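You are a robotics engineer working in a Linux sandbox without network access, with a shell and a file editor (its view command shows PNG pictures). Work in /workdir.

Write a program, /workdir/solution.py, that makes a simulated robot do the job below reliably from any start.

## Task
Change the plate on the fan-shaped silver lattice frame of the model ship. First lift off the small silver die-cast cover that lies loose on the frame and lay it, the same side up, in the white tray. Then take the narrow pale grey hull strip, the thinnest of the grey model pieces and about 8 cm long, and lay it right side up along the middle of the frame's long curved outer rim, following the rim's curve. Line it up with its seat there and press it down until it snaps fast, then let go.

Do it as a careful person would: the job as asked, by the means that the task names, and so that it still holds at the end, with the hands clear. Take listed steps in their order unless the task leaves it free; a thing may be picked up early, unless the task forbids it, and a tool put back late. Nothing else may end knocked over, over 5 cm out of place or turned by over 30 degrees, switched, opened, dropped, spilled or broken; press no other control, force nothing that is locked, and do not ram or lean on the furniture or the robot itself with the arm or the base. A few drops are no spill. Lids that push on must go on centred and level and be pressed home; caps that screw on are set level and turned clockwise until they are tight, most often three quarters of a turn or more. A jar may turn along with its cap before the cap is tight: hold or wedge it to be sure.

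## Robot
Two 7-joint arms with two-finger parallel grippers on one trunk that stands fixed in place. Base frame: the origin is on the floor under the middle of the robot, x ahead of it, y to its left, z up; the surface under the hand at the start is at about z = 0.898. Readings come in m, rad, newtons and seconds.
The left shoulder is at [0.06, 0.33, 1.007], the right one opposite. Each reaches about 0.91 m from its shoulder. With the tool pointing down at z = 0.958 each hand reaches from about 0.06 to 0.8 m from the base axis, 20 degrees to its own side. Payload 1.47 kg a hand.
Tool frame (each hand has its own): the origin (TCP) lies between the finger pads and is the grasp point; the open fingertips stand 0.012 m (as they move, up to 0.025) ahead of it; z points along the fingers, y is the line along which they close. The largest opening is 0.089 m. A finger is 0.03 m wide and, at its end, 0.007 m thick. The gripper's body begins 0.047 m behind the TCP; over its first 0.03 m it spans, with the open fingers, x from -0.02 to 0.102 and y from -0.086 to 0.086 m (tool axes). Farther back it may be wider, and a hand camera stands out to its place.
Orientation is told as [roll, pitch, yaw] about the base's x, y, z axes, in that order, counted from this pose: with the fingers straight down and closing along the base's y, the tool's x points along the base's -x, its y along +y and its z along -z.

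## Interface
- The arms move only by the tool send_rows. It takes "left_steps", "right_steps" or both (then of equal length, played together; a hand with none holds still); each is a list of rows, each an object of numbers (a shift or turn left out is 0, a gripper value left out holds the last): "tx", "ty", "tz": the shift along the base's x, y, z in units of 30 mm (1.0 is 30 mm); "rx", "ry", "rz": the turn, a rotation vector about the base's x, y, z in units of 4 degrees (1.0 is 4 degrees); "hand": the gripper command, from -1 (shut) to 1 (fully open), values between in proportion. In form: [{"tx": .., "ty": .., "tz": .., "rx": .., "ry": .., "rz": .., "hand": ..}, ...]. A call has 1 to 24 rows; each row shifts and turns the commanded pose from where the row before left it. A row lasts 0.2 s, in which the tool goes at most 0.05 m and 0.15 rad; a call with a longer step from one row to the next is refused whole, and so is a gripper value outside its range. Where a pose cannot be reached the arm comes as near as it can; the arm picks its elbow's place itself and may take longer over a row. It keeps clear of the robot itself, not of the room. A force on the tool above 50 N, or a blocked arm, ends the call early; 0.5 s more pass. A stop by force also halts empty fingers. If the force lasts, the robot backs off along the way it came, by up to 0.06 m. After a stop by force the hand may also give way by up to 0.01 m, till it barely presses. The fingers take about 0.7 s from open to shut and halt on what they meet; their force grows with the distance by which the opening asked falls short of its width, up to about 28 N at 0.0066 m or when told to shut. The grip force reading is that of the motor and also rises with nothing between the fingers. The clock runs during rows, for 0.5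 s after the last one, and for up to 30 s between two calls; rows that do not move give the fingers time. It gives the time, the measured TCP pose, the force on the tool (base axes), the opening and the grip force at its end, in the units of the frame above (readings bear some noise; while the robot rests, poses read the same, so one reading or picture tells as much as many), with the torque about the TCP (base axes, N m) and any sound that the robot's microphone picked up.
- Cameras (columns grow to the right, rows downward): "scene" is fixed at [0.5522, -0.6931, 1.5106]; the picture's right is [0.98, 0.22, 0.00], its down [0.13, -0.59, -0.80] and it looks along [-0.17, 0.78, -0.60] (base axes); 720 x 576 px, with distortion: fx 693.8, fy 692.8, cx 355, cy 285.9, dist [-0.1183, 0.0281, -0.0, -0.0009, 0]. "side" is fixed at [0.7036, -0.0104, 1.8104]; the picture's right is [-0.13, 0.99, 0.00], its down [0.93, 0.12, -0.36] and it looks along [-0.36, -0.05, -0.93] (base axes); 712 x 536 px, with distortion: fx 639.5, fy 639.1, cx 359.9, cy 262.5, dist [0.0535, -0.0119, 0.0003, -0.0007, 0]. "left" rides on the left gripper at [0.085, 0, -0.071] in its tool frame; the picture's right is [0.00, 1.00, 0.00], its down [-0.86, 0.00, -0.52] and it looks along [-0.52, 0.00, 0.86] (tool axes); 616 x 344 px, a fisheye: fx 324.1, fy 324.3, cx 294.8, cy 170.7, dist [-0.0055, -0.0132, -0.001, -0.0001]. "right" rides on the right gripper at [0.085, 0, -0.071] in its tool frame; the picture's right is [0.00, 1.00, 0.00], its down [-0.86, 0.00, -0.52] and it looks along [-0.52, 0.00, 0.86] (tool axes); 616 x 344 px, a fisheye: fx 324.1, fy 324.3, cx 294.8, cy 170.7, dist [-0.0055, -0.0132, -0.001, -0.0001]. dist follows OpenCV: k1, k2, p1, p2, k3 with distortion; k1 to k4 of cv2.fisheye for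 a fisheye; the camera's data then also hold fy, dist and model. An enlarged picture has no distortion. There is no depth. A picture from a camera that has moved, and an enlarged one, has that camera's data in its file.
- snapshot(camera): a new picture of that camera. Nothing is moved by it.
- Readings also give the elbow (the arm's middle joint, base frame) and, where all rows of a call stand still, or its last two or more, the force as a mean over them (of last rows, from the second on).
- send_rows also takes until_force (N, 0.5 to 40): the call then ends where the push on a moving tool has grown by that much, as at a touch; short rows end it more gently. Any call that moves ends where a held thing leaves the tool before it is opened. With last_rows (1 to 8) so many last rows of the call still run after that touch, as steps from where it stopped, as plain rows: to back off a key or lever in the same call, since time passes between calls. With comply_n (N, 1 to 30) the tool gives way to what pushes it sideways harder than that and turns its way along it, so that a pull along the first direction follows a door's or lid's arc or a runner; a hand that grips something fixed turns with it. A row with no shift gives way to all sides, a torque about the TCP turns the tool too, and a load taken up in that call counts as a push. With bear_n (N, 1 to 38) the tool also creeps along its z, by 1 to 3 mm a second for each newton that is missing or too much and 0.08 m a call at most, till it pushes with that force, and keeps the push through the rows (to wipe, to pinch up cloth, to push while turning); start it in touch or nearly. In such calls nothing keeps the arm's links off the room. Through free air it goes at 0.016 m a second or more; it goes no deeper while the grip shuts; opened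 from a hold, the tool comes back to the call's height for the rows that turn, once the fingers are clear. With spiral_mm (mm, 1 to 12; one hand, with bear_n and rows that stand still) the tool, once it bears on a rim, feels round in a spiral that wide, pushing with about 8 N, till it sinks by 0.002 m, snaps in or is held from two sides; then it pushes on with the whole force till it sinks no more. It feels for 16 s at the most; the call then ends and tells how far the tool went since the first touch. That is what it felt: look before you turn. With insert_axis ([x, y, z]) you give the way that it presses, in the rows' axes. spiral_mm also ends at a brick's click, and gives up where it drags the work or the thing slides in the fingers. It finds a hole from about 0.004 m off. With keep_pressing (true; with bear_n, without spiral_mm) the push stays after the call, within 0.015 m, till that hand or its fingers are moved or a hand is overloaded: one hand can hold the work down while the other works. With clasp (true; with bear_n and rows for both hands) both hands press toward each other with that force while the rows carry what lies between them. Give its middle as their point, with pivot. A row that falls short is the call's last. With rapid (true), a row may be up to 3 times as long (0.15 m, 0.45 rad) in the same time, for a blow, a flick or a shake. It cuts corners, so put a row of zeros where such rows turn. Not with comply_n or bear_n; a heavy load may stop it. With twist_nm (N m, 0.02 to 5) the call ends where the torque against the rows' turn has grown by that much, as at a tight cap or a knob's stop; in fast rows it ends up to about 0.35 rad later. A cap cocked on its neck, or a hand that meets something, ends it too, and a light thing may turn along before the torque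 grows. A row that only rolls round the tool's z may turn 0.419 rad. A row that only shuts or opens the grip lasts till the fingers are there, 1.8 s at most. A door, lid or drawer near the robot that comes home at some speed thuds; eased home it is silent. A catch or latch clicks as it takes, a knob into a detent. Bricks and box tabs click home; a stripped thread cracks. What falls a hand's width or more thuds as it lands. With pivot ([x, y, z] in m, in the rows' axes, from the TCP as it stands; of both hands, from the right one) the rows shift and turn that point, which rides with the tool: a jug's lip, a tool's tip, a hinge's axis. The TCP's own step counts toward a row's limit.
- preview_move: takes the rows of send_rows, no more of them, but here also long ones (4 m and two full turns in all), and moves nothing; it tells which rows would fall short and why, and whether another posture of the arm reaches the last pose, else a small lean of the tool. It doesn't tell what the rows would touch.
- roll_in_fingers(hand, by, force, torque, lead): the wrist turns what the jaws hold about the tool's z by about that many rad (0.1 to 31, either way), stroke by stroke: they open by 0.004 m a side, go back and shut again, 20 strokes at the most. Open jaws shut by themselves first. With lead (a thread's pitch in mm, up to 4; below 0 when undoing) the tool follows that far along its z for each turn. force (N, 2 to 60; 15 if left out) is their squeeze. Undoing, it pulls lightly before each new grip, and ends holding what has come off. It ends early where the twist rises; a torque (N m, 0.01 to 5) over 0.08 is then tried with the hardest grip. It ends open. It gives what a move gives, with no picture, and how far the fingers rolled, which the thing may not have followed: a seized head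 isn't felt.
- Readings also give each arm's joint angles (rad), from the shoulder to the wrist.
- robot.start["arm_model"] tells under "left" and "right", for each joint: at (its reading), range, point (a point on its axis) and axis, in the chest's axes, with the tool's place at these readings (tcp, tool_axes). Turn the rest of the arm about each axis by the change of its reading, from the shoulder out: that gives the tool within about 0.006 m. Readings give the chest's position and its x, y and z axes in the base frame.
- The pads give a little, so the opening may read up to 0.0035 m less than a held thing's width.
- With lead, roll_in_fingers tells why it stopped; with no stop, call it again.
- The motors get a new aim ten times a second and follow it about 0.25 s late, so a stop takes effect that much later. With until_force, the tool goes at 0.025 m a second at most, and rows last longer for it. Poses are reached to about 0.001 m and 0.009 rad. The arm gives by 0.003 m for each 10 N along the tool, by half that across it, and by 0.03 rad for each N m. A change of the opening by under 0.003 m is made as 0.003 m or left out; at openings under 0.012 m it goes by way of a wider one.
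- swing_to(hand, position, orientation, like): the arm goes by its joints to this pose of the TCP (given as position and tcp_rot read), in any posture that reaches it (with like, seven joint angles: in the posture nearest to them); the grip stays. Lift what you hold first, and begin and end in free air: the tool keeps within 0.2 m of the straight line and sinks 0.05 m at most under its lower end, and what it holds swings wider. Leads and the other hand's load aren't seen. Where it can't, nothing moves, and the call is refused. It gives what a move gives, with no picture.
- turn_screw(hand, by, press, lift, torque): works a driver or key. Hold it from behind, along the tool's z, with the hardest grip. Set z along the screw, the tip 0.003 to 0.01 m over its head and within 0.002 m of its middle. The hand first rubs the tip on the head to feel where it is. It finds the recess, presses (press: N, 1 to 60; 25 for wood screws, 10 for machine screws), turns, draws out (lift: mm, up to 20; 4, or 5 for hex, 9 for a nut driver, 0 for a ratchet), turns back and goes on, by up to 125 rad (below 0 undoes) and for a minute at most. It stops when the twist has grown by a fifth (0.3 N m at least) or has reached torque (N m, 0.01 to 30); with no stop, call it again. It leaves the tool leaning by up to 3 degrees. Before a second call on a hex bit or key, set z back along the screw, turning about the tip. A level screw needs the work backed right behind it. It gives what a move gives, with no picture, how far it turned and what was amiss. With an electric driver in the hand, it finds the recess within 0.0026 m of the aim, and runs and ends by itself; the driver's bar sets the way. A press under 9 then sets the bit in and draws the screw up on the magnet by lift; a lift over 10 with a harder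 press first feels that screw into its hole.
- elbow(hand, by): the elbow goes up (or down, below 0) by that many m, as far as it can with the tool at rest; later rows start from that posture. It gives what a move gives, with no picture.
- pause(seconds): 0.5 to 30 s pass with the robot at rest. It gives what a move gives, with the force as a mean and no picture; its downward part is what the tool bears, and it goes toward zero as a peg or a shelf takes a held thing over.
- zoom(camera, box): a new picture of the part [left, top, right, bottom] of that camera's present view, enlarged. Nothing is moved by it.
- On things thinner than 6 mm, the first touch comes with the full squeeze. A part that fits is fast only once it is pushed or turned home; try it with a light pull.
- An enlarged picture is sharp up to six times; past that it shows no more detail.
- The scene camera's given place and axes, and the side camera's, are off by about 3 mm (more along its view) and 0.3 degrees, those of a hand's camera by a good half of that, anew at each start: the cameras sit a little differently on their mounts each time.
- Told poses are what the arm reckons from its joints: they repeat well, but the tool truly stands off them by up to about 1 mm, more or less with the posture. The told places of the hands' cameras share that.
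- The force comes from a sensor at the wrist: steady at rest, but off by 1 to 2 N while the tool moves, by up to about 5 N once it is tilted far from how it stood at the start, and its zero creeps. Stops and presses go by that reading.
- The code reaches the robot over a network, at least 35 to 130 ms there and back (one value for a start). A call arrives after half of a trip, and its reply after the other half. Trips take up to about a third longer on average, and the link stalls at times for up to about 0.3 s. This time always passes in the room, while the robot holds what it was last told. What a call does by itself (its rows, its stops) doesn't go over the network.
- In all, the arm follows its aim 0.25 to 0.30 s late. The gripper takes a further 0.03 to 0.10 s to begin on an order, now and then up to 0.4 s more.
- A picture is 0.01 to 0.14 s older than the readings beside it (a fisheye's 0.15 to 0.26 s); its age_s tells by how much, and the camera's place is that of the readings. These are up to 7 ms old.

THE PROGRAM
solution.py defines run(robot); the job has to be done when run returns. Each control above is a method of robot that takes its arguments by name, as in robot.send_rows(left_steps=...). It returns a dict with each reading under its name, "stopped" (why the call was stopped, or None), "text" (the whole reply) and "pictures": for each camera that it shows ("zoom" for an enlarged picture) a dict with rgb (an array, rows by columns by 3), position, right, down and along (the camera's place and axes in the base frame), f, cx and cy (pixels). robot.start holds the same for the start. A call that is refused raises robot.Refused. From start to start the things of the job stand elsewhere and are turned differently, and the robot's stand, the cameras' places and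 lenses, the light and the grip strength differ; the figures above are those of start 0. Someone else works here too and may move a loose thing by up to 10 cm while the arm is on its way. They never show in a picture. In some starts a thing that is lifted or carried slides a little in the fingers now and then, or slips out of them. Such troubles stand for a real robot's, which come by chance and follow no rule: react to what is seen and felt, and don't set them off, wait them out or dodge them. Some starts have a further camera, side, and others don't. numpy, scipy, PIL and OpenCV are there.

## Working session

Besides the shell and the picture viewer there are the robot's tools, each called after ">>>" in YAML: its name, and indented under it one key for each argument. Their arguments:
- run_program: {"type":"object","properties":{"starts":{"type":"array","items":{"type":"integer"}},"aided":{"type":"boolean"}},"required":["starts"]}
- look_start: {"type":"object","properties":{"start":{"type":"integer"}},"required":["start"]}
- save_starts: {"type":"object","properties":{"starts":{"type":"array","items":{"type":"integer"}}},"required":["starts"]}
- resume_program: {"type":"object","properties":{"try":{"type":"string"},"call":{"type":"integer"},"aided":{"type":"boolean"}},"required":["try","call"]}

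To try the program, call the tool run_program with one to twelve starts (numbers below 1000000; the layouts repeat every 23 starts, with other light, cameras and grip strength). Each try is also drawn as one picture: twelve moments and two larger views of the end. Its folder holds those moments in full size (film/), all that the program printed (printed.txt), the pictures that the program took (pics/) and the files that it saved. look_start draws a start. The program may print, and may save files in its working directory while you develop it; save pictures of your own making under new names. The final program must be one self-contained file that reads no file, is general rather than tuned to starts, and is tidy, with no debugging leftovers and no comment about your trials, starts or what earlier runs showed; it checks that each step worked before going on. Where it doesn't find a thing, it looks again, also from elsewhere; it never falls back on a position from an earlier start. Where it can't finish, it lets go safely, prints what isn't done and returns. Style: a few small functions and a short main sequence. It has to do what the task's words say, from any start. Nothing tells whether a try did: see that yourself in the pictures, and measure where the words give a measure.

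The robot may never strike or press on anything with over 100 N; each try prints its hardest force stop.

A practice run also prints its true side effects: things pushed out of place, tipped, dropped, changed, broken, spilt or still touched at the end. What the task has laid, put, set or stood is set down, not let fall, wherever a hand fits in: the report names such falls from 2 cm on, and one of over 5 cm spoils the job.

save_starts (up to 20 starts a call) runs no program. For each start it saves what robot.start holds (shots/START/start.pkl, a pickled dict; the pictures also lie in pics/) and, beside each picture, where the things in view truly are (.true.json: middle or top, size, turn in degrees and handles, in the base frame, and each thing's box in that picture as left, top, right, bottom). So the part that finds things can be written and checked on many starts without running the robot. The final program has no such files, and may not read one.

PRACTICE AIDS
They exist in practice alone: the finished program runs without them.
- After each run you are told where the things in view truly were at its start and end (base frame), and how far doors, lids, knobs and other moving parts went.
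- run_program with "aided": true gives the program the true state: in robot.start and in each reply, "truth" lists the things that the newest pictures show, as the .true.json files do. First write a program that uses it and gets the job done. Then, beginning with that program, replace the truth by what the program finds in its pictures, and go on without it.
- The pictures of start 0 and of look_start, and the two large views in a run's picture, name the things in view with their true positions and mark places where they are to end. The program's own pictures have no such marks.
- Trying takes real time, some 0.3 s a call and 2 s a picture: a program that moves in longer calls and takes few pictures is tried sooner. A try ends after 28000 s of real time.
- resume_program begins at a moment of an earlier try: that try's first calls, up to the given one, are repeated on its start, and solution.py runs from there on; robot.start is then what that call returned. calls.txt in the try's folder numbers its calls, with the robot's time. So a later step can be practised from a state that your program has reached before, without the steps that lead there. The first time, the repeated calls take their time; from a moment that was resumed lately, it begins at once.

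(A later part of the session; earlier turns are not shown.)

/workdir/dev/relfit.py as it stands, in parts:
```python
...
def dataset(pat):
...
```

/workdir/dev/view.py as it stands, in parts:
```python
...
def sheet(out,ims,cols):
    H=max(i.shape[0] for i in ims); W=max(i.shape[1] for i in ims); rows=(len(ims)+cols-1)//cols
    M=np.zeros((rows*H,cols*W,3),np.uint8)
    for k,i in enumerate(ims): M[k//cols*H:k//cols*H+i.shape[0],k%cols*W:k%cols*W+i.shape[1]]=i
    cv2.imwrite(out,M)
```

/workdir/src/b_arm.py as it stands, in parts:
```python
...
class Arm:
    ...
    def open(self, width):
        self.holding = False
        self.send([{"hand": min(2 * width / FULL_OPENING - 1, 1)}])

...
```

>>> run_program:
  starts: [2,3,4,6,7,9,8,0]
  aided: true

```text
start 2: the program ran to its end; ended at 634 s after 457 calls; force stops 1, the hardest at 50 N; side effects: none; picture: runs/092_start2/film.png
truly, at the start (base frame, m): die-cast hull cover middle [0.421, -0.193, 0.912], turned -90.0 degrees; parts tray top [0.67, -0.05, 0.903], turned -90.0 degrees; metal ship frame middle [0.39, -0.192, 0.903], turned -90.0 degrees; narrow hull strip middle [0.399, 0.148, 0.899], turned -90.0 degrees; starboard frame screw middle [0.309, -0.236, 0.913], turned to -0.0 degrees (shut 0.0, open 3240.0); port frame screw middle [0.309, -0.148, 0.913], turned to -0.0 degrees (shut 0.0, open 3240.0); tweezers middle [0.646, 0.08, 0.905], turned -21.0 degrees; tweezers leg middle [0.641, 0.088, 0.905], turned to -0.0 degrees (shut 0.0, open 5.0); phone middle [0.645, 0.243, 0.906], turned -96.0 degrees; parts tray middle [0.67, -0.05, 0.91], turned -90.0 degrees; remote number 9 key middle [0.701, 0.16, 0.917], slid to -0.0 (shut 0.0, open 0.001); measuring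 cup middle [0.714, 0.11, 0.916], turned -90.0 degrees; remote number 8 key middle [0.704, 0.17, 0.917], slid to -0.0 (shut 0.0, open 0.001); remote number 6 key middle [0.711, 0.157, 0.917], slid to -0.0 (shut 0.0, open 0.001); remote number 7 key middle [0.707, 0.181, 0.917], slid to -0.0 (shut 0.0, open 0.001); remote number 5 key middle [0.714, 0.167, 0.917], slid to -0.0 (shut 0.0, open 0.001)
truly, at the end (base frame, m): die-cast hull cover middle [0.672, -0.049, 0.909], turned 89.0 degrees; parts tray top [0.67, -0.05, 0.903], turned -90.0 degrees; metal ship frame middle [0.373, -0.192, 0.903], turned -90.0 degrees; narrow hull strip middle [0.433, -0.189, 0.908], turned -88.0 degrees; port frame screw middle [0.293, -0.148, 0.913], turned to 0.0 degrees (shut 0.0, open 3240.0); starboard frame screw middle [0.293, -0.237, 0.913], turned to 0.0 degrees (shut 0.0, open 3240.0); strip of black tape middle [0.599, -0.211, 0.9], turned -90.0 degrees; nipper handle middle [0.661, -0.227, 0.904], turned to -0.0 degrees (shut 0.0, open 16.0); computer mouse middle [0.661, -0.337, 0.918], turned -78.0 degrees; parts tray middle [0.67, -0.05, 0.91], turned -90.0 degrees; sprue nippers middle [0.707, -0.23, 0.904], turned -106.0 degrees; window insert middle [0.649, -0.402, 0.901], turned -19.0 degrees; window insert middle [0.659, -0.403, 0.901], turned -7.0 degrees; window insert middle [0.676, -0.398, 0.901], turned -86.0 degrees; window insert middle [0.684, -0.388, 0.901], turned -40.0 degrees; bridge deck middle [0.398, 0.663, 0.907], turned -90.0 degrees
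truly, parts that move: starboard frame screw turns from 0 (shut) to 3240 (open) degrees: -0 at the start, -0 to -0 on the way, 0 at the end; port frame screw turns from 0 (shut) to 3240 (open) degrees: -0 at the start, -0 to -0 on the way, 0 at the end; tweezers leg turns from 0 (shut) to 5 (open) degrees: -0 at the start, -0 to -0 on the way, -0 at the end; remote number 9 key slides from 0 (shut) to 1 (open) mm: -0 at the start, -0 to -0 on the way, -0 at the end; remote number 8 key slides from 0 (shut) to 1 (open) mm: -0 at the start, -0 to -0 on the way, -0 at the end; remote number 6 key slides from 0 (shut) to 1 (open) mm: -0 at the start, -0 to -0 on the way, -0 at the end; remote number 7 key slides from 0 (shut) to 1 (open) mm: -0 at the start, -0 to -0 on the way, -0 at the end; remote number 5 key slides from 0 (shut) to 1 (open) mm: -0 at the start, -0 to -0 on the way, -0 at the end
slips 0 short 0

start 3: the program ran to its end; ended at 660 s after 488 calls; force stops 0; side effects: spine strip tipped; picture: runs/092_start3/film.png
truly, at the start (base frame, m): die-cast hull cover middle [0.511, -0.101, 0.912], turned -90.0 degrees; parts tray top [0.72, -0.05, 0.903], turned -90.0 degrees; metal ship frame middle [0.48, -0.1, 0.903], turned -90.0 degrees; narrow hull strip middle [0.449, 0.148, 0.899], turned -90.0 degrees; strip of black tape middle [0.649, -0.211, 0.9], turned -90.0 degrees; nipper handle middle [0.711, -0.227, 0.904], turned to -0.0 degrees (shut 0.0, open 16.0); parts tray middle [0.72, -0.05, 0.91], turned -90.0 degrees; tweezers middle [0.696, 0.08, 0.905], turned -21.0 degrees; tweezers leg middle [0.691, 0.088, 0.905], turned to -0.0 degrees (shut 0.0, open 5.0)
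truly, at the end (base frame, m): die-cast hull cover middle [0.721, -0.055, 0.909], turned 90.0 degrees; parts tray top [0.72, -0.05, 0.903], turned -90.0 degrees; metal ship frame middle [0.483, -0.098, 0.903], turned -90.0 degrees; narrow hull strip middle [0.524, -0.071, 0.908], turned -93.0 degrees; port frame screw middle [0.402, -0.054, 0.913], turned to 0.0 degrees (shut 0.0, open 3240.0); parts tray middle [0.72, -0.05, 0.91], turned -90.0 degrees; strip of black tape middle [0.649, -0.211, 0.9], turned -90.0 degrees; tweezers middle [0.696, 0.08, 0.905], turned -21.0 degrees; tweezers leg middle [0.691, 0.088, 0.905], turned to -0.0 degrees (shut 0.0, open 5.0); nipper handle middle [0.711, -0.227, 0.904], turned to -0.0 degrees (shut 0.0, open 16.0); sprue nippers middle [0.757, -0.23, 0.904], turned -106.0 degrees; measuring cup middle [0.764, 0.11, 0.916], turned -90.0 degrees; large deck panel middle [0.815, -0.184, 0.905], turned -18.0 degrees; wooden stick middle [0.773, 0.127, 0.911], turned 141.0 degrees; remote number 9 key middle [0.751, 0.16, 0.917], slid to -0.0 (shut 0.0, open 0.001); long screwdriver middle [0.743, 0.146, 0.904], turned 156.0 degrees
truly, parts that move: nipper handle turns from 0 (shut) to 16 (open) degrees: -0 at the start, -0 to -0 on the way, -0 at the end; tweezers leg turns from 0 (shut) to 5 (open) degrees: -0 at the start, -0 to -0 on the way, -0 at the end; work light key slides from 0 (shut) to 1 (open) mm: -0 at the start, -0 to -0 on the way, -0 at the end; remote number 9 key slides from 0 (shut) to 1 (open) mm: -0 at the start, -0 to -0 on the way, -0 at the end; port frame screw turns from 0 (shut) to 3240 (open) degrees: -0 at the start, -0 to -0 on the way, 0 at the end; starboard frame screw turns from 0 (shut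) to 3240 (open) degrees: -0 at the start, -0 to -0 on the way, 0 at the end; torch button slides from 0 (shut) to 2 (open) mm: -0 at the start, -0 to -0 on the way, -0 at the end; remote number 8 key slides from 0 (shut) to 1 (open) mm: -0 at the start, -0 to -0 on the way, -0 at the end
slips 7 short 0

start 4: the program ran to its end; ended at 620 s after 428 calls; force stops 0; side effects: none; picture: runs/092_start4/film.png
truly, at the start (base frame, m): die-cast hull cover middle [0.421, -0.161, 0.912], turned -90.0 degrees; parts tray top [0.67, 0.0, 0.903], turned -90.0 degrees; metal ship frame middle [0.39, -0.16, 0.903], turned -90.0 degrees; narrow hull strip middle [0.399, 0.198, 0.899], turned -90.0 degrees; strip of black tape middle [0.599, -0.161, 0.9], turned -90.0 degrees; nipper handle middle [0.661, -0.177, 0.904], turned to -0.0 degrees (shut 0.0, open 16.0); tweezers middle [0.646, 0.13, 0.905], turned -21.0 degrees; tweezers leg middle [0.641, 0.138, 0.905], turned to -0.0 degrees (shut 0.0, open 5.0); computer mouse middle [0.661, -0.287, 0.918], turned -78.0 degrees; parts tray middle [0.67, 0.0, 0.91], turned -90.0 degrees; sprue nippers middle [0.707, -0.18, 0.904], turned -106.0 degrees; phone middle [0.645, 0.293, 0.906], turned -96.0 degrees; remote number 9 key middle [0.701, 0.21, 0.917], slid to -0.0 (shut 0.0, open 0.001); measuring cup middle [0.714, 0.16, 0.916], turned -90.0 degrees; model holder stand middle [0.61, -0.442, 0.93], turned -90.0 degrees; remote number 8 key middle [0.704, 0.22, 0.917], slid to -0.0 (shut 0.0, open 0.001)
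truly, at the end (base frame, m): die-cast hull cover middle [0.668, -0.001, 0.909], turned 89.0 degrees; parts tray top [0.67, 0.0, 0.903], turned -90.0 degrees; metal ship frame middle [0.346, -0.162, 0.903], turned -90.0 degrees; narrow hull strip middle [0.397, -0.076, 0.905], turned -74.0 degrees; port frame screw middle [0.266, -0.118, 0.913], turned to 0.0 degrees (shut 0.0, open 3240.0); strip of black tape middle [0.599, -0.161, 0.9], turned -90.0 degrees; parts tray middle [0.67, 0.0, 0.91], turned -90.0 degrees; nipper handle middle [0.661, -0.177, 0.904], turned to -0.0 degrees (shut 0.0, open 16.0); tweezers middle [0.646, 0.13, 0.905], turned -21.0 degrees; tweezers leg middle [0.641, 0.138, 0.905], turned to -0.0 degrees (shut 0.0, open 5.0); sprue nippers middle [0.707, -0.18, 0.904], turned -106.0 degrees; computer mouse middle [0.661, -0.287, 0.918], turned -78.0 degrees; pipette middle [0.593, 0.508, 0.905], turned 8.0 degrees; bridge deck middle [0.398, 0.713, 0.907], turned -90.0 degrees; large deck panel middle [0.765, -0.134, 0.905], turned -18.0 degrees; cable clip middle [0.607, 0.405, 0.906], turned -62.0 degrees
truly, parts that move: nipper handle turns from 0 (shut) to 16 (open) degrees: -0 at the start, -0 to -0 on the way, -0 at the end; tweezers leg turns from 0 (shut) to 5 (open) degrees: -0 at the start, -0 to -0 on the way, -0 at the end; remote number 9 key slides from 0 (shut) to 1 (open) mm: -0 at the start, -0 to -0 on the way, -0 at the end; remote number 8 key slides from 0 (shut) to 1 (open) mm: -0 at the start, -0 to -0 on the way, -0 at the end; work light key slides from 0 (shut) to 1 (open) mm: -0 at the start, -0 to -0 on the way, -0 at the end; port frame screw turns from 0 (shut) to 3240 (open) degrees: -0 at the start,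 -0 to -0 on the way, 0 at the end; starboard frame screw turns from 0 (shut) to 3240 (open) degrees: -0 at the start, -0 to -0 on the way, 0 at the end; lamp remote key slides from 0 (shut) to 1 (open) mm: -0 at the start, -0 to -0 on the way, -0 at the end
slips 1 short 0

start 6: the program ran to its end; ended at 474 s after 339 calls; force stops 0; side effects: cast cover tipped; die-cast hull cover was let fall 3 cm into its place; picture: runs/092_start6/film.png
truly, at the start (base frame, m): die-cast hull cover middle [0.503, -0.101, 0.912], turned -90.0 degrees; parts tray top [0.67, -0.05, 0.903], turned -90.0 degrees; metal ship frame middle [0.472, -0.1, 0.903], turned -90.0 degrees; narrow hull strip middle [0.399, 0.148, 0.899], turned -90.0 degrees; strip of black tape middle [0.599, -0.211, 0.9], turned -90.0 degrees; nipper handle middle [0.661, -0.227, 0.904], turned to -0.0 degrees (shut 0.0, open 16.0); tweezers middle [0.646, 0.08, 0.905], turned -21.0 degrees; tweezers leg middle [0.641, 0.088, 0.905], turned to -0.0 degrees (shut 0.0, open 5.0); parts tray middle [0.67, -0.05, 0.91], turned -90.0 degrees; phone middle [0.645, 0.243, 0.906], turned -96.0 degrees; computer mouse middle [0.661, -0.337, 0.918], turned -78.0 degrees; sprue nippers middle [0.707, -0.23, 0.904], turned -106.0 degrees; remote number 9 key middle [0.701, 0.16, 0.917], slid to -0.0 (shut 0.0, open 0.001); remote number 8 key middle [0.704, 0.17, 0.917], slid to -0.0 (shut 0.0, open 0.001); cable clip middle [0.607, 0.355, 0.906], turned -62.0 degrees; remote number 7 key middle [0.707, 0.181, 0.917], slid to -0.0 (shut 0.0, open 0.001)
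truly, at the end (base frame, m): die-cast hull cover middle [0.659, -0.04, 0.909], turned 25.0 degrees; parts tray top [0.67, -0.05, 0.903], turned -90.0 degrees; metal ship frame middle [0.467, -0.1, 0.903], turned -89.0 degrees; narrow hull strip middle [0.44, 0.058, 0.899], turned -93.0 degrees; tweezers middle [0.646, 0.08, 0.905], turned -21.0 degrees; tweezers leg middle [0.641, 0.088, 0.905], turned to -0.0 degrees (shut 0.0, open 5.0); parts tray middle [0.67, -0.05, 0.91], turned -90.0 degrees; measuring cup middle [0.714, 0.11, 0.916], turned -90.0 degrees; remote number 9 key middle [0.701, 0.16, 0.917], slid to -0.0 (shut 0.0, open 0.001); phone middle [0.645, 0.243, 0.906], turned -96.0 degrees; remote number 8 key middle [0.704, 0.17, 0.917], slid to -0.0 (shut 0.0, open 0.001); remote number 6 key middle [0.711, 0.157, 0.917], slid to -0.0 (shut 0.0, open 0.001); wooden stick middle [0.723, 0.127, 0.911], turned 141.0 degrees; remote number 7 key middle [0.707, 0.181, 0.917], slid to -0.0 (shut 0.0, open 0.001); remote number 5 key middle [0.714, 0.167, 0.917], slid to -0.0 (shut 0.0, open 0.001); remote number 3 key middle [0.721, 0.154, 0.917], slid to -0.0 (shut 0.0, open 0.001)
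truly, parts that move: nipper handle turns from 0 (shut) to 16 (open) degrees: -0 at the start, -0 to -0 on the way, -0 at the end; tweezers leg turns from 0 (shut) to 5 (open) degrees: -0 at the start, -0 to -0 on the way, -0 at the end; remote number 9 key slides from 0 (shut) to 1 (open) mm: -0 at the start, -0 to -0 on the way, -0 at the end; remote number 8 key slides from 0 (shut) to 1 (open) mm: -0 at the start, -0 to -0 on the way, -0 at the end; remote number 7 key slides from 0 (shut) to 1 (open) mm: -0 at the start, -0 to -0 on the way, -0 at the end; work light key slides from 0 (shut) to 1 (open) mm: -0 at the start, -0 to -0 on the way, -0 at the end; camera record key slides from 0 (shut) to 1 (open) mm: -0 at the start, -0 to -0 on the way, -0 at the end; port frame screw turns from 0 (shut) to 3240 (open) degrees: -0 at the start, -0 to -0 on the way, 0 at the end
slips 7 short 0

start 7: the program ran to its end; ended at 437 s after 322 calls; force stops 0; side effects: none; picture: runs/092_start7/film.png
truly, at the start (base frame, m): die-cast hull cover middle [0.319, -0.151, 0.912], turned -90.0 degrees; parts tray top [0.62, -0.1, 0.903], turned -90.0 degrees; metal ship frame middle [0.288, -0.15, 0.903], turned -90.0 degrees; starboard frame screw middle [0.207, -0.194, 0.913], turned to -0.0 degrees (shut 0.0, open 3240.0); narrow hull strip middle [0.349, 0.098, 0.899], turned -90.0 degrees; strip of black tape middle [0.549, -0.261, 0.9], turned -90.0 degrees; port frame screw middle [0.207, -0.106, 0.913], turned to -0.0 degrees (shut 0.0, open 3240.0); nipper handle middle [0.611, -0.277, 0.904], turned to -0.0 degrees (shut 0.0, open 16.0); computer mouse middle [0.611, -0.387, 0.918], turned -78.0 degrees; tweezers leg middle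 [0.591, 0.038, 0.905], turned to -0.0 degrees (shut 0.0, open 5.0); tweezers middle [0.596, 0.03, 0.905], turned -21.0 degrees; phone middle [0.595, 0.193, 0.906], turned -96.0 degrees; window insert middle [0.599, -0.452, 0.901], turned -19.0 degrees; sprue nippers middle [0.657, -0.28, 0.904], turned -106.0 degrees; window insert middle [0.609, -0.453, 0.901], turned -7.0 degrees; model holder stand middle [0.56, -0.542, 0.93], turned -90.0 degrees
truly, at the end (base frame, m): die-cast hull cover middle [0.617, -0.099, 0.909], turned -91.0 degrees; parts tray top [0.62, -0.1, 0.903], turned -90.0 degrees; metal ship frame middle [0.267, -0.146, 0.903], turned -91.0 degrees; narrow hull strip middle [0.34, -0.147, 0.907], turned -102.0 degrees; port frame screw middle [0.187, -0.101, 0.913], turned to 0.0 degrees (shut 0.0, open 3240.0); starboard frame screw middle [0.186, -0.189, 0.913], turned to 0.0 degrees (shut 0.0, open 3240.0); strip of black tape middle [0.549, -0.261, 0.9], turned -90.0 degrees; parts tray middle [0.62, -0.1, 0.91], turned -90.0 degrees; bridge deck middle [0.348, 0.613, 0.907], turned -90.0 degrees; nipper handle middle [0.611, -0.277, 0.904], turned to -0.0 degrees (shut 0.0, open 16.0); tweezers middle [0.596, 0.03, 0.905], turned -21.0 degrees; tweezers leg middle [0.591, 0.038, 0.905], turned to -0.0 degrees (shut 0.0, open 5.0); white charging plug middle [0.527, 0.469, 0.9], turned 180.0 degrees; work light key middle [0.573, 0.443, 0.936], slid to -0.0 (shut 0.0, open 0.001); pipette middle [0.543, 0.408, 0.905], turned 8.0 degrees; mixing cup middle [0.581, 0.39, 0.92], turned -50.0 degrees
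truly, parts that move: starboard frame screw turns from 0 (shut) to 3240 (open) degrees: -0 at the start, -0 to -0 on the way, 0 at the end; port frame screw turns from 0 (shut) to 3240 (open) degrees: -0 at the start, -0 to -0 on the way, 0 at the end; nipper handle turns from 0 (shut) to 16 (open) degrees: -0 at the start, -0 to -0 on the way, -0 at the end; tweezers leg turns from 0 (shut) to 5 (open) degrees: -0 at the start, -0 to -0 on the way, -0 at the end; work light key slides from 0 (shut) to 1 (open) mm: -0 at the start, -0 to -0 on the way, -0 at the end; work light dimmer key slides from 0 (shut) to 1 (open) mm: -0 at the start, -0 to -0 on the way, -0 at the end; remote number 9 key slides from 0 (shut) to 1 (open) mm: -0 at the start, -0 to -0 on the way, -0 at the end; remote number 6 key slides from 0 (shut) to 1 (open) mm: -0 at the start, -0 to -0 on the way, -0 at the end
slips 6 short 0

start 9: the program ran to its end; ended at 677 s after 503 calls; force stops 0; side effects: none; picture: runs/092_start9/film.png
truly, at the start (base frame, m): die-cast hull cover middle [0.48, -0.101, 0.912], turned -90.0 degrees; parts tray top [0.67, -0.05, 0.903], turned -90.0 degrees; metal ship frame middle [0.449, -0.1, 0.903], turned -90.0 degrees; narrow hull strip middle [0.399, 0.148, 0.899], turned -90.0 degrees; tweezers middle [0.646, 0.08, 0.905], turned -21.0 degrees; tweezers leg middle [0.641, 0.088, 0.905], turned to -0.0 degrees (shut 0.0, open 5.0); strip of black tape middle [0.599, -0.211, 0.9], turned -90.0 degrees; phone middle [0.645, 0.243, 0.906], turned -96.0 degrees; cable clip middle [0.607, 0.355, 0.906], turned -62.0 degrees; remote number 9 key middle [0.701, 0.16, 0.917], slid to -0.0 (shut 0.0, open 0.001); remote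 number 8 key middle [0.704, 0.17, 0.917], slid to -0.0 (shut 0.0, open 0.001); remote number 7 key middle [0.707, 0.181, 0.917], slid to -0.0 (shut 0.0, open 0.001); remote number 6 key middle [0.711, 0.157, 0.917], slid to -0.0 (shut 0.0, open 0.001); remote number 5 key middle [0.714, 0.167, 0.917], slid to -0.0 (shut 0.0, open 0.001); measuring cup middle [0.714, 0.11, 0.916], turned -90.0 degrees; nipper handle middle [0.661, -0.227, 0.904], turned to -0.0 degrees (shut 0.0, open 16.0)
truly, at the end (base frame, m): die-cast hull cover middle [0.674, -0.052, 0.909], turned 89.0 degrees; parts tray top [0.67, -0.05, 0.903], turned -90.0 degrees; metal ship frame middle [0.422, -0.103, 0.903], turned -90.0 degrees; narrow hull strip middle [0.5, -0.113, 0.907], turned -86.0 degrees; strip of black tape middle [0.599, -0.211, 0.9], turned -90.0 degrees; starboard frame screw middle [0.342, -0.147, 0.913], turned to 0.0 degrees (shut 0.0, open 3240.0); port frame screw middle [0.341, -0.059, 0.913], turned to 0.0 degrees (shut 0.0, open 3240.0); parts tray middle [0.67, -0.05, 0.91], turned -90.0 degrees; nipper handle middle [0.661, -0.227, 0.904], turned to -0.0 degrees (shut 0.0, open 16.0); tweezers middle [0.646, 0.08, 0.905], turned -21.0 degrees; tweezers leg middle [0.641, 0.088, 0.905], turned to -0.0 degrees (shut 0.0, open 5.0); sprue nippers middle [0.707, -0.23, 0.904], turned -106.0 degrees; large deck panel middle [0.765, -0.184, 0.905], turned -18.0 degrees; computer mouse middle [0.661, -0.337, 0.918], turned -78.0 degrees; measuring cup middle [0.714, 0.11, 0.916], turned -90.0 degrees; wooden stick middle [0.723, 0.127, 0.911], turned 141.0 degrees
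truly, parts that move: tweezers leg turns from 0 (shut) to 5 (open) degrees: -0 at the start, -0 to -0 on the way, -0 at the end; remote number 9 key slides from 0 (shut) to 1 (open) mm: -0 at the start, -0 to -0 on the way, -0 at the end; remote number 8 key slides from 0 (shut) to 1 (open) mm: -0 at the start, -0 to -0 on the way, -0 at the end; remote number 7 key slides from 0 (shut) to 1 (open) mm: -0 at the start, -0 to -0 on the way, -0 at the end; remote number 6 key slides from 0 (shut) to 1 (open) mm: -0 at the start, -0 to -0 on the way, -0 at the end; remote number 5 key slides from 0 (shut) to 1 (open) mm: -0 at the start, -0 to -0 on the way, -0 at the end; nipper handle turns from 0 (shut) to 16 (open) degrees: -0 at the start, -0 to -0 on the way, -0 at the end; work light key slides from 0 (shut) to 1 (open) mm: -0 at the start, -0 to -0 on the way, -0 at the end
slips 1 short 0

start 8: the program ran to its end; ended at 434 s after 331 calls; force stops 1, the hardest at 50 N; side effects: spine strip tipped; picture: runs/092_start8/film.png
truly, at the start (base frame, m): die-cast hull cover middle [0.421, 0.002, 0.912], turned -90.0 degrees; parts tray top [0.67, 0.0, 0.903], turned -90.0 degrees; metal ship frame middle [0.39, 0.003, 0.903], turned -90.0 degrees; narrow hull strip middle [0.399, 0.198, 0.899], turned -90.0 degrees; strip of black tape middle [0.599, -0.161, 0.9], turned -90.0 degrees; tweezers middle [0.646, 0.13, 0.905], turned -21.0 degrees; tweezers leg middle [0.641, 0.138, 0.905], turned to -0.0 degrees (shut 0.0, open 5.0); nipper handle middle [0.661, -0.177, 0.904], turned to -0.0 degrees (shut 0.0, open 16.0); phone middle [0.645, 0.293, 0.906], turned -96.0 degrees; parts tray middle [0.67, 0.0, 0.91], turned -90.0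 degrees; computer mouse middle [0.661, -0.287, 0.918], turned -78.0 degrees; remote number 9 key middle [0.701, 0.21, 0.917], slid to -0.0 (shut 0.0, open 0.001); remote number 8 key middle [0.704, 0.22, 0.917], slid to -0.0 (shut 0.0, open 0.001); cable clip middle [0.607, 0.405, 0.906], turned -62.0 degrees
truly, at the end (base frame, m): die-cast hull cover middle [0.664, 0.0, 0.909], turned -93.0 degrees; parts tray top [0.67, 0.0, 0.903], turned -90.0 degrees; metal ship frame middle [0.392, 0.003, 0.903], turned -92.0 degrees; narrow hull strip middle [0.425, 0.083, 0.905], turned -79.0 degrees; port frame screw middle [0.313, 0.05, 0.913], turned to 0.0 degrees (shut 0.0, open 3240.0); starboard frame screw middle [0.311, -0.039, 0.913], turned to 0.0 degrees (shut 0.0, open 3240.0); starboard screw shank middle [0.311, -0.039, 0.911], slid to 0.0 (shut 0.0, open 0.004); tweezers middle [0.646, 0.13, 0.905], turned -21.0 degrees; tweezers leg middle [0.641, 0.138, 0.905], turned to -0.0 degrees (shut 0.0, open 5.0); parts tray middle [0.67, 0.0, 0.91], turned -90.0 degrees; phone middle [0.645, 0.293, 0.906], turned -96.0 degrees; measuring cup middle [0.714, 0.16, 0.916], turned -90.0 degrees; remote number 9 key middle [0.701, 0.21, 0.917], slid to -0.0 (shut 0.0, open 0.001); remote number 8 key middle [0.704, 0.22, 0.917], slid to -0.0 (shut 0.0, open 0.001); remote number 6 key middle [0.711, 0.207, 0.917], slid to -0.0 (shut 0.0, open 0.001); wooden stick middle [0.723, 0.177, 0.911], turned 141.0 degrees
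truly, parts that move: tweezers leg turns from 0 (shut) to 5 (open) degrees: -0 at the start, -0 to -0 on the way, -0 at the end; nipper handle turns from 0 (shut) to 16 (open) degrees: -0 at the start, -0 to -0 on the way, -0 at the end; remote number 9 key slides from 0 (shut) to 1 (open) mm: -0 at the start, -0 to -0 on the way, -0 at the end; remote number 8 key slides from 0 (shut) to 1 (open) mm: -0 at the start, -0 to -0 on the way, -0 at the end; remote number 6 key slides from 0 (shut) to 1 (open) mm: -0 at the start, -0 to -0 on the way, -0 at the end; starboard frame screw turns from 0 (shut) to 3240 (open) degrees: -0 at the start, -0 to -0 on the way, 0 at the end; port frame screw turns from 0 (shut) to 3240 (open) degrees: -0 at the start, -0 to -0 on the way, 0 at the end; torch button slides from 0 (shut) to 2 (open) mm: -0 at the start, -0 to -0 on the way, -0 at the end
slips 3 short 0

start 0: the program ran to its end; ended at 465 s after 350 calls; force stops 0; side effects: none; picture: runs/092_start0/film.png
truly, at the start (base frame, m): die-cast hull cover middle [0.451, -0.101, 0.912], turned -90.0 degrees; parts tray top [0.62, -0.05, 0.903], turned -90.0 degrees; metal ship frame middle [0.42, -0.1, 0.903], turned -90.0 degrees; narrow hull strip middle [0.349, 0.148, 0.899], turned -90.0 degrees; port frame screw middle [0.339, -0.056, 0.913], turned to -0.0 degrees (shut 0.0, open 3240.0); starboard frame screw middle [0.339, -0.144, 0.913], turned to -0.0 degrees (shut 0.0, open 3240.0); tweezers middle [0.596, 0.08, 0.905], turned -21.0 degrees; tweezers leg middle [0.591, 0.088, 0.905], turned to -0.0 degrees (shut 0.0, open 5.0); phone middle [0.595, 0.243, 0.906], turned -96.0 degrees; remote number 9 key middle [0.651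, 0.16, 0.917], slid to -0.0 (shut 0.0, open 0.001); remote number 8 key middle [0.654, 0.17, 0.917], slid to -0.0 (shut 0.0, open 0.001); strip of black tape middle [0.549, -0.211, 0.9], turned -90.0 degrees; remote number 6 key middle [0.661, 0.157, 0.917], slid to -0.0 (shut 0.0, open 0.001); remote number 7 key middle [0.657, 0.181, 0.917], slid to -0.0 (shut 0.0, open 0.001); measuring cup middle [0.664, 0.11, 0.916], turned -90.0 degrees; remote number 5 key middle [0.664, 0.167, 0.917], slid to -0.0 (shut 0.0, open 0.001)
truly, at the end (base frame, m): die-cast hull cover middle [0.619, -0.049, 0.909], turned 89.0 degrees; parts tray top [0.62, -0.05, 0.903], turned -90.0 degrees; metal ship frame middle [0.421, -0.099, 0.903], turned -91.0 degrees; narrow hull strip middle [0.348, 0.126, 0.899], turned 88.0 degrees; tweezers middle [0.596, 0.08, 0.905], turned -21.0 degrees; tweezers leg middle [0.591, 0.088, 0.905], turned to -0.0 degrees (shut 0.0, open 5.0); phone middle [0.595, 0.243, 0.906], turned -96.0 degrees; cable clip middle [0.557, 0.355, 0.906], turned -62.0 degrees; remote number 9 key middle [0.651, 0.16, 0.917], slid to -0.0 (shut 0.0, open 0.001); remote number 8 key middle [0.654, 0.17, 0.917], slid to -0.0 (shut 0.0, open 0.001); remote number 7 key middle [0.657, 0.181, 0.917], slid to -0.0 (shut 0.0, open 0.001); remote number 6 key middle [0.661, 0.157, 0.917], slid to -0.0 (shut 0.0, open 0.001); remote number 5 key middle [0.664, 0.167, 0.917], slid to -0.0 (shut 0.0, open 0.001); measuring cup middle [0.664, 0.11, 0.916], turned -90.0 degrees; remote number 4 key middle [0.667, 0.177, 0.917], slid to -0.0 (shut 0.0, open 0.001); remote number 3 key middle [0.671, 0.154, 0.917], slid to -0.0 (shut 0.0, open 0.001)
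truly, parts that move: port frame screw turns from 0 (shut) to 3240 (open) degrees: -0 at the start, -0 to -0 on the way, 0 at the end; starboard frame screw turns from 0 (shut) to 3240 (open) degrees: -0 at the start, -0 to -0 on the way, 0 at the end; tweezers leg turns from 0 (shut) to 5 (open) degrees: -0 at the start, -0 to -0 on the way, -0 at the end; remote number 9 key slides from 0 (shut) to 1 (open) mm: -0 at the start, -0 to -0 on the way, -0 at the end; remote number 8 key slides from 0 (shut) to 1 (open) mm: -0 at the start, -0 to -0 on the way, -0 at the end; remote number 6 key slides from 0 (shut) to 1 (open) mm: -0 at the start, -0 to -0 on the way, -0 at the end; remote number 7 key slides from 0 (shut) to 1 (open) mm: -0 at the start, -0 to -0 on the way, -0 at the end; remote number 5 key slides from 0 (shut) to 1 (open) mm: -0 at the start, -0 to -0 on the way, -0 at the end
slips 2 short 0
```

```bash
cd /workdir && for d in runs/092_start*; do echo "== $d"; grep -v "^drop" $d/res.txt; done
```

```text
== runs/092_start0
  58 try0 (-16,-15,7|-93,17) slope 6 under 9..17 c 27 z9.9 op8.5 up HOME
  97 try0 (-73,99,9|56,13) slope -1 under -34..8 c 0 z10.0 op5.2 MISSED
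  114 try1 (-76,101,9|53,13) slope -2 under -34..5 c -27 z9.5 op5.6 MISSED
  130 try2 (-77,101,9|49,13) slope -2 under -35..4 c -15 z10.1 op6.5 MISSED
  147 try3 (-79,102,9|44,12) slope -1 under -36..2 c -27 z10.1 op5.9 MISSED
  163 try4 (-84,104,9|35,10) slope -0 under -35..-1 c 12 z10.4 op0.0 MISSED
  179 try5 (-86,106,10|30,2) slope -1 under -34..0 c -15 z8.6 op9.5 up HOME
  218 try0 (-18,0,9|89,12) slope 0 under -6..1 c -6 z10.3 op5.2 MISSED
  234 try1 (-19,0,9|89,12) slope 0 under -6..0 c 6 z9.8 op6.8 MISSED
  251 try2 (-18,0,9|89,12) slope 0 under -6..0 c -18 z10.1 op5.6 MISSED
  267 try3 (-17,0,9|89,12) slope 0 under -6..0 c -6 z9.8 op5.9 MISSED
  283 try4 (-16,0,9|88,12) slope 0 under -6..1 c 6 z10.0 op6.8 MISSED
  300 try5 (-16,0,9|89,12) slope -1 under -6..0 c -18 z10.1 op4.3 MISSED
  316 try6 (-16,0,9|87,12) slope -0 under -6..1 c 36 z8.1 op5.6 MISSED
  332 try7 (-12,-1,10|64,11) slope -6 under -36..0 c -30 z8.3 op8.8 up HOME
GIVEN UP
== runs/092_start2
  66 try0 (-6,-8,10|-89,1) slope -2 under -36..35 c -12 z9.8 op9.7 up HOME
  105 try0 (-34,-11,8|-90,17) slope 1 under -4..3 c 0 z9.0 op9.4 up HOME
  143 try0 (-11,-4,9|-89,12) slope 1 under -3..3 c 0 z10.7 op5.9 MISSED
  159 try1 (-9,-4,9|-90,12) slope -5 under -7..0 c -12 z10.7 op6.2 MISSED
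  175 try2 (-9,-4,9|-91,12) slope 11 under 7..14 c 21 z10.7 op6.6 MISSED
  192 try3 (-10,-3,9|-90,12) slope 1 under -5..2 c 0 z10.7 op6.6 MISSED
  209 try4 (-10,-4,9|-90,12) slope 1 under -4..2 c -36 z10.1 op5.1 MISSED
  225 try5 (-9,-3,9|-90,12) slope 1 under -4..3 c -12 z10.6 op5.9 MISSED
  242 try6 (-10,-3,9|-91,12) slope 1 under -4..3 c 36 z8.9 op8.2 up HOME
  281 try0 (-17,-9,8|-93,17) slope 9 under 0..7 c 6 z10.3 op9.0 up MISSED
  322 try0 (-4,-11,10|-91,2) slope 0 under -35..36 c -9 z9.2 op9.7 up HOME
  361 try0 (-14,-6,9|-99,19) slope 11 under -1..34 c 12 z10.7 op9.4 up MISSED
  401 try0 (12,4,1|-80,0) slope 1 under - c 0 ROOM frame moved 22
  420 try1 (34,4,1|-80,0) slope 0 under - free 0 z0.3 op9.7 up HOME
== runs/092_start3
  63 try0 (-55,83,7|-78,170) slope 8 under -33..31 c 27 z12.0 op5.6 MISSED
  79 try1 (-60,80,7|-71,169) slope 8 under -33..28 c 15 z10.9 op5.2 MISSED
  95 try2 (-60,77,8|-77,160) slope 2 under 15..23 c 3 z8.9 op2.8 MISSED
  111 try3 (-62,76,10|-79,91)  MISSED
  129 try4 (-61,78,9|-81,152) slope 4 under -36..35 c 27 z8.6 op5.2 MISSED
  146 try5 (-63,79,11|-83,97)  MISSED
  164 try6 (-62,80,9|-92,160) slope 4 under -36..36 c 15 z8.5 op9.2 up HOME
  203 try0 (-70,47,9|-77,166) slope -11 under -35..-2 c -27 z8.2 op8.8 up HOME
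  240 try0 (-75,118,10|-90,178) slope -0 under -4..34 c 18 z8.4 op9.2 up HOME
  279 try0 (-40,-14,11|-80,93)  MISSED
  297 try1 (-45,-16,8|-77,169) slope -9 under -34..-10 c -27 z8.4 op9.2 up MISSED
  315 try2 (-88,82,10|-79,177) slope 2 under -29..34 c -9 z8.4 op9.2 up HOME
  354 try0 (-16,6,10|-99,166) slope 13 under 3..11 c 15 z8.7 op8.8 up HOME
  392 try0 (-36,-2,10|-95,178) slope -0 under -4..2 c -3 z8.6 op9.2 up MISSED
  410 try1 (-24,3,10|-104,17) slope -13 under -9..0 c -9 z8.7 op9.2 up MISSED
  449 try0 (-76,127,9|-97,167) slope 13 under 4..34 c 27 z8.7 op1.6 up MISSED
== runs/092_start4
  65 try0 (-7,-3,12|-81,0) slope -1 under -35..4 c -12 z9.6 op9.7 up HOME
  105 try0 (9,-7,1|-85,0) slope -1 under - c 0 ROOM frame moved 22
  124 try1 (31,-6,1|-85,0) slope -0 under - free 0 z-0.8 op9.7 up HOME
  162 try0 (-41,38,9|-131,14) slope 2 under -34..34 c -27 z7.9 op5.1 MISSED
  178 try1 (-46,42,9|-129,13) slope 2 under -28..36 c 6 z9.6 op5.9 MISSED
  195 try2 (-46,44,9|-126,13) slope 2 under -29..32 c -6 z9.9 op5.1 MISSED
  212 try3 (-45,42,9|-127,14) slope 2 under -31..35 c 27 z8.5 op9.0 up HOME
  251 try0 (-14,7,9|-93,18) slope -10 under -16..-8 c -24 z9.7 op8.6 up MISSED
  291 try0 (7,-3,1|-90,178) slope -0 under - c 0 ROOM frame moved 22
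  310 try1 (29,-2,1|-90,178) slope -1 under - free 0 z-0.9 op9.4 up HOME
  349 try0 (-19,-15,8|-93,168) slope -10 under -15..-8 c -24 z9.1 op8.6 up HOME
  390 try0 (-15,-9,9|-90,167) slope -13 under -9..-2 c -12 z9.5 op9.0 up HOME
== runs/092_start6
  57 try0 (-108,187,1|-56,178) slope -1 under - free 0 z-0.1 op9.2 up HOME
  95 try0 (-37,14,8|-117,169) slope 7 under 12..36 c 27 z9.0 op8.0 up HOME
  135 try0 (-15,-10,9|-106,166) slope -13 under -33..-3 c -27 z8.7 op8.8 up HOME
  173 try0 (-68,82,10|-100,175) slope -1 under -35..36 c 6 z8.8 op9.7 up MISSED
  211 try0 (-20,-11,9|-84,168) slope -8 under -8..0 c -9 z8.8 op9.2 up HOME
  247 try0 (-46,14,8|-140,165) slope 5 under 11..34 c 27 z8.8 op8.8 up HOME
  286 try0 (-9,-14,11|-87,167) slope -12 under -26..35 c -27 z10.3 op7.1 MISSED
  303 try1 (-14,-17,8|-90,169) slope -11 under -16..-9 c -15 z10.7 op8.4 up MISSED
== runs/092_start7
  99 try0 (-32,52,8|-69,16) slope 11 under 4..13 c 18 z8.7 op9.2 up HOME
  138 try0 (-11,0,10|-98,14) slope 5 under -8..36 c 24 z-0.3 op14.8 MISSED
  155 try1 (-11,-1,10|-99,14) slope 5 under -8..35 c 12 z9.9 op8.8 up MISSED
  193 try0 (-36,86,7|-73,169) slope 9 under 19..27 c 27 z8.5 op6.4 MISSED
  210 try1 (-35,90,7|-77,170) slope 8 under 22..30 c 15 z8.5 op8.0 up MISSED
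  249 try0 (9,-9,1|-91,0) slope -0 under - c 0 ROOM frame moved 21
  268 try1 (30,-9,1|-91,0) slope -0 under - free 0 z-0.5 op9.6 up HOME
== runs/092_start8
  62 try0 (-36,1,10|-140,178) slope 6 under -32..32 c 27 z8.3 op8.5 up HOME
  119 try0 (-19,-7,9|-102,19) slope 8 under 1..9 c 12 z9.7 op9.2 up MISSED
  160 try0 (-8,-4,10|-89,1) slope 0 under -35..3 c -9 z10.4 op8.8 up MISSED
  201 try0 (-47,88,7|-104,171) slope 9 under 26..36 c 15 z8.3 op5.5 MISSED
  218 try1 (-48,88,6|-100,171) slope 9 under 26..36 c 27 z9.0 op12.5 MISSED
  234 try2 (-53,88,6|-94,171) slope 2 under -34..30 c 3 z7.7 op6.0 MISSED
  250 try3 (-55,86,7|-91,171) slope 10 under -35..33 c 27 z10.9 op5.5 MISSED
  266 try4 (-58,82,9|-91,94)  MISSED
  284 try5 (-57,82,8|-85,161) slope 12 under -36..27 c -9 z8.5 op6.0 MISSED
  300 try6 (-56,82,7|-84,170) slope 4 under -31..33 c 15 z9.0 op13.2 MISSED
  316 try7 (-59,80,7|-79,170) slope 4 under -33..30 c -21 z8.2 op5.3 MISSED
GIVEN UP
== runs/092_start9
  58 try0 (12,-4,1|-84,0) slope -1 under - c 0 ROOM frame moved 22
  77 try1 (34,-2,1|-84,0) slope -1 under - free 0 z-0.4 op9.6 up HOME
  115 try0 (-15,-7,9|-94,18) slope 9 under 0..8 c 9 z10.0 op9.2 up MISSED
  155 try0 (-7,-10,11|-103,162) slope -14 under -29..3 c -27 z8.3 op8.9 up HOME
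  199 try0 (-16,-9,9|-87,167) slope -10 under -9..-1 c -12 z9.0 op8.9 up HOME
  238 try0 (-52,72,8|-99,13) slope -12 under -33..-9 c -27 z8.8 op14.1 MISSED
  254 try1 (-53,69,8|-101,14) slope -15 under -36..-7 c 3 z8.5 op9.2 up MISSED
  300 try0 (-33,2,9|-90,12) slope -2 under -6..0 c -6 z9.1 op6.7 MISSED
  317 try1 (-35,2,9|-89,12) slope -2 under -7..0 c -18 z9.7 op4.8 MISSED
  334 try2 (-34,3,10|-94,18) slope -15 under -10..-2 c 6 z8.4 op9.2 up MISSED
  374 try0 (-11,-11,9|-83,12) slope -1 under -34..13 c 9 z10.1 op5.6 MISSED
  390 try1 (-11,-11,9|-83,12) slope -1 under -35..12 c -27 z9.4 op6.7 MISSED
  407 try2 (-12,-11,9|-83,12) slope -11 under -36..14 c -27 z9.4 op5.9 MISSED
  423 try3 (-13,-10,9|-85,12) slope -1 under 5..13 c 21 z9.9 op5.6 MISSED
  439 try4 (-12,-10,9|-85,12) slope -1 under -34..13 c -3 z10.0 op6.7 MISSED
  456 try5 (-13,-10,9|-85,12) slope -11 under 8..15 c -3 z9.9 op5.6 MISSED
  472 try6 (-12,-10,9|-86,12) slope -0 under 5..12 c 21 z10.1 op5.2 MISSED
  488 try7 (-12,-10,9|-85,12) slope -3 under 6..14 c 9 z10.2 op5.2 MISSED
GIVEN UP
```

```bash
cd /workdir && sed -n '/^234 /,/^267 /p' runs/092_start0/log.txt | cut -c1-170; cat > /tmp/v.py <<'EOF'
import sys; sys.path.insert(0,'/workdir/dev')
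exec(open('/workdir/dev/relfit.py').read().split("if __name__")[0])
D=[d for r in ('092_start0','092_start9') for d in dataset('/workdir/runs/'+r) if d['strip'][2] in (12,)]
ims=[cv2.imread(d['zoom']) for d in (D[2],D[3],D[-1],D[-3])]
for d in (D[2],D[3],D[-1],D[-3]): print(d['strip'],d['fit'])
sheet('m0.png',ims,2)
EOF
python3 /tmp/v.py
```

```text
234 snapshot {'camera': 'right'}
235 326.4 R send<open n=1  p=[494.0, -98.3, 1017.5] rot=[-0.1, -0.1, -90.7] F=[-0.2, 0.2, 0.3] op=24.5 g=0  
236 327.7 R send<follow n=2  p=[491.9, -100.2, 955.6] rot=[0.0, 0.0, -91.2] F=[-0.1, 0.1, 0.3] op=24.5 g=0  
237 snapshot {'camera': 'right'}
238 zoom {'camera': 'right', 'box': [161, 133, 421, 263]}
      findZ strip (492.7 -104.4 903.5 | 0.03 5.16 178.92) 0.78 0.50
      findZ UPT (492.7 -101.1 903.3 | 2.20 0.68 -179.08) 0.66 0.41
      fit frame (511.5 -100.6 907.0 | 0.00 0.00 -1.00) -> (512.6 -101.9 901.0 | -0.09 0.04 -1.06) 0.69
239 329.4 R send<open n=1  p=[492.0, -100.2, 956.1] rot=[0.1, 0.1, -91.2] F=[-0.1, 0.1, 0.4] op=19.6 g=0  
240 330.4 R send<follow n=2  p=[494.5, -110.4, 943.0] rot=[0.1, 0.1, -91.2] F=[-0.2, 0.1, 0.3] op=19.6 g=0  
241 333.4 R send<touch_down n=24 {'until_force': 2.5} p=[495.1, -110.7, 933.1] rot=[0.1, 0.0, -91.2] F=[0.0, -0.2, 0.7] op=19.6 g=0 STOP the force on t 
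242 334.7 R send<touch_down n=20 {'until_force': 2.5} p=[495.1, -110.8, 933.1] rot=[0.1, 0.0, -91.2] F=[-0.4, -0.4, 0.7] op=19.3 g=0 STOP the force on t 
243 335.5 R send<pick_strip n=1  p=[495.3, -110.7, 933.1] rot=[0.2, 0.1, -91.2] F=[-0.4, -0.5, 2.1] op=19.3 g=0  
244 336.6 R send<open n=1  p=[495.1, -110.8, 932.8] rot=[0.1, 0.1, -91.2] F=[-0.5, -0.5, 2.2] op=6.8 g=0  
      TRUE narrow hull strip ([0.493, -0.1, 0.907], 89.0, 12)
245 338.3 R send<follow n=5  p=[495.1, -111.1, 951.4] rot=[0.2, 0.1, -91.2] F=[-0.3, 0.2, -0.2] op=6.8 g=0  
##   234 try1 (-19,0,9|89,12) slope 0 under -6..0 c 6 z9.8 op6.8 MISSED
246 339.4 R send<open n=1  p=[495.1, -111.1, 951.3] rot=[0.2, 0.1, -91.2] F=[-0.3, 0.2, -0.3] op=15.7 g=0  
247 340.9 R send<follow n=4  p=[494.9, -110.2, 967.1] rot=[0.2, 0.1, -91.2] F=[-0.3, 0.1, 0.1] op=16.0 g=0  
248 341.8 R send<follow n=1  p=[494.9, -110.4, 982.6] rot=[0.2, 0.1, -91.2] F=[-0.3, 0.1, 0.0] op=16.0 g=0  
249 343.2 R send<open n=1  p=[495.0, -110.4, 982.6] rot=[0.2, 0.1, -91.2] F=[-0.1, 0.1, 0.1] op=88.7 g=0  
250 344.1 R send<follow n=1  p=[494.5, -110.5, 1017.3] rot=[-0.3, -0.1, -91.2] F=[-0.3, -0.2, 0.1] op=88.7 g=0  
251 snapshot {'camera': 'right'}
252 345.7 R send<open n=1  p=[494.6, -110.4, 1017.8] rot=[-0.3, 0.0, -91.2] F=[-0.1, -0.1, -0.2] op=23.9 g=0  
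253 346.7 R send<follow n=2  p=[493.2, -100.2, 956.5] rot=[0.0, 0.0, -90.6] F=[-0.3, 0.1, 0.3] op=23.9 g=0  
254 snapshot {'camera': 'right'}
255 zoom {'camera': 'right', 'box': [163, 132, 423, 262]}
      findZ strip (493.2 -104.5 903.2 | 0.19 5.12 179.25) 0.81 0.53
      findZ UPT (493.2 -101.4 903.1 | 2.69 0.69 -178.75) 0.68 0.59
      fit frame (511.5 -100.6 907.0 | 0.00 0.00 -1.00) -> (512.1 -101.7 901.9 | -0.04 -0.02 -1.09) 0.68
256 348.6 R send<open n=1  p=[493.1, -100.5, 956.4] rot=[0.0, 0.0, -90.7] F=[-0.2, 0.1, 0.1] op=18.7 g=0  
257 349.7 R send<follow n=2  p=[495.4, -85.8, 943.0] rot=[0.0, -0.1, -90.7] F=[-0.1, 0.3, 0.2] op=18.7 g=0  
258 352.9 R send<touch_down n=24 {'until_force': 2.5} p=[495.9, -85.9, 933.4] rot=[0.0, 0.0, -90.7] F=[-0.3, -0.2, 0.6] op=18.7 g=0 STOP the force on t 
259 354.2 R send<touch_down n=21 {'until_force': 2.5} p=[495.9, -85.9, 933.4] rot=[0.0, 0.0, -90.7] F=[-0.4, -0.2, 0.7] op=18.7 g=0 STOP the force on t 
      TRUE narrow hull strip ([0.493, -0.1, 0.907], 90.0, 12)
260 355.1 R send<pick_strip n=1  p=[496.0, -85.8, 933.3] rot=[0.0, 0.0, -90.7] F=[-0.6, -0.4, 2.0] op=18.7 g=0  
261 356.1 R send<open n=1  p=[495.6, -86.0, 933.1] rot=[0.1, 0.0, -90.7] F=[0.9, 0.3, 1.9] op=5.6 g=0  
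      TRUE narrow hull strip ([0.493, -0.1, 0.907], 89.0, 12)
##   251 try2 (-18,0,9|89,12) slope 0 under -6..0 c -18 z10.1 op5.6 MISSED
262 357.2 R send<open n=1  p=[495.4, -86.0, 933.3] rot=[0.1, 0.0, -90.7] F=[-0.6, 0.0, 1.3] op=14.4 g=0  
      TRUE narrow hull strip ([0.494, -0.1, 0.907], 89.0, 12)
263 358.7 R send<follow n=4  p=[496.0, -86.2, 948.3] rot=[0.1, 0.0, -90.7] F=[-0.2, 0.0, 0.1] op=14.4 g=0  
264 359.5 R send<follow n=1  p=[495.1, -86.6, 982.7] rot=[0.1, 0.0, -90.6] F=[0.1, 0.0, 0.0] op=14.4 g=0  
265 361.0 R send<open n=1  p=[495.3, -86.7, 982.3] rot=[0.1, 0.0, -90.7] F=[0.0, 0.1, 0.0] op=88.7 g=0  
266 361.8 R send<follow n=1  p=[495.2, -86.2, 1017.6] rot=[0.1, 0.0, -90.6] F=[-0.3, 0.1, -0.1] op=88.7 g=0  
267 snapshot {'camera': 'right'}
([0.492, -0.1, 0.907], 89.0, 12) (0.78, '', 'strip', [492.7, -104.4, 903.5, 0.03, 5.16, 178.92])
([0.493, -0.1, 0.907], 89.0, 12) (0.81, '', 'strip', [493.2, -104.5, 903.2, 0.19, 5.12, 179.25])
([0.5, -0.113, 0.907], -85.0, 12) (0.76, 'g', 'strip', [499.5, -113.0, 913.1, -2.96, 1.08, 4.43])
([0.499, -0.113, 0.907], -85.0, 12) (0.66, 'g', 'strip', [499.4, -115.3, 910.9, -11.01, 3.3, 3.44])
```

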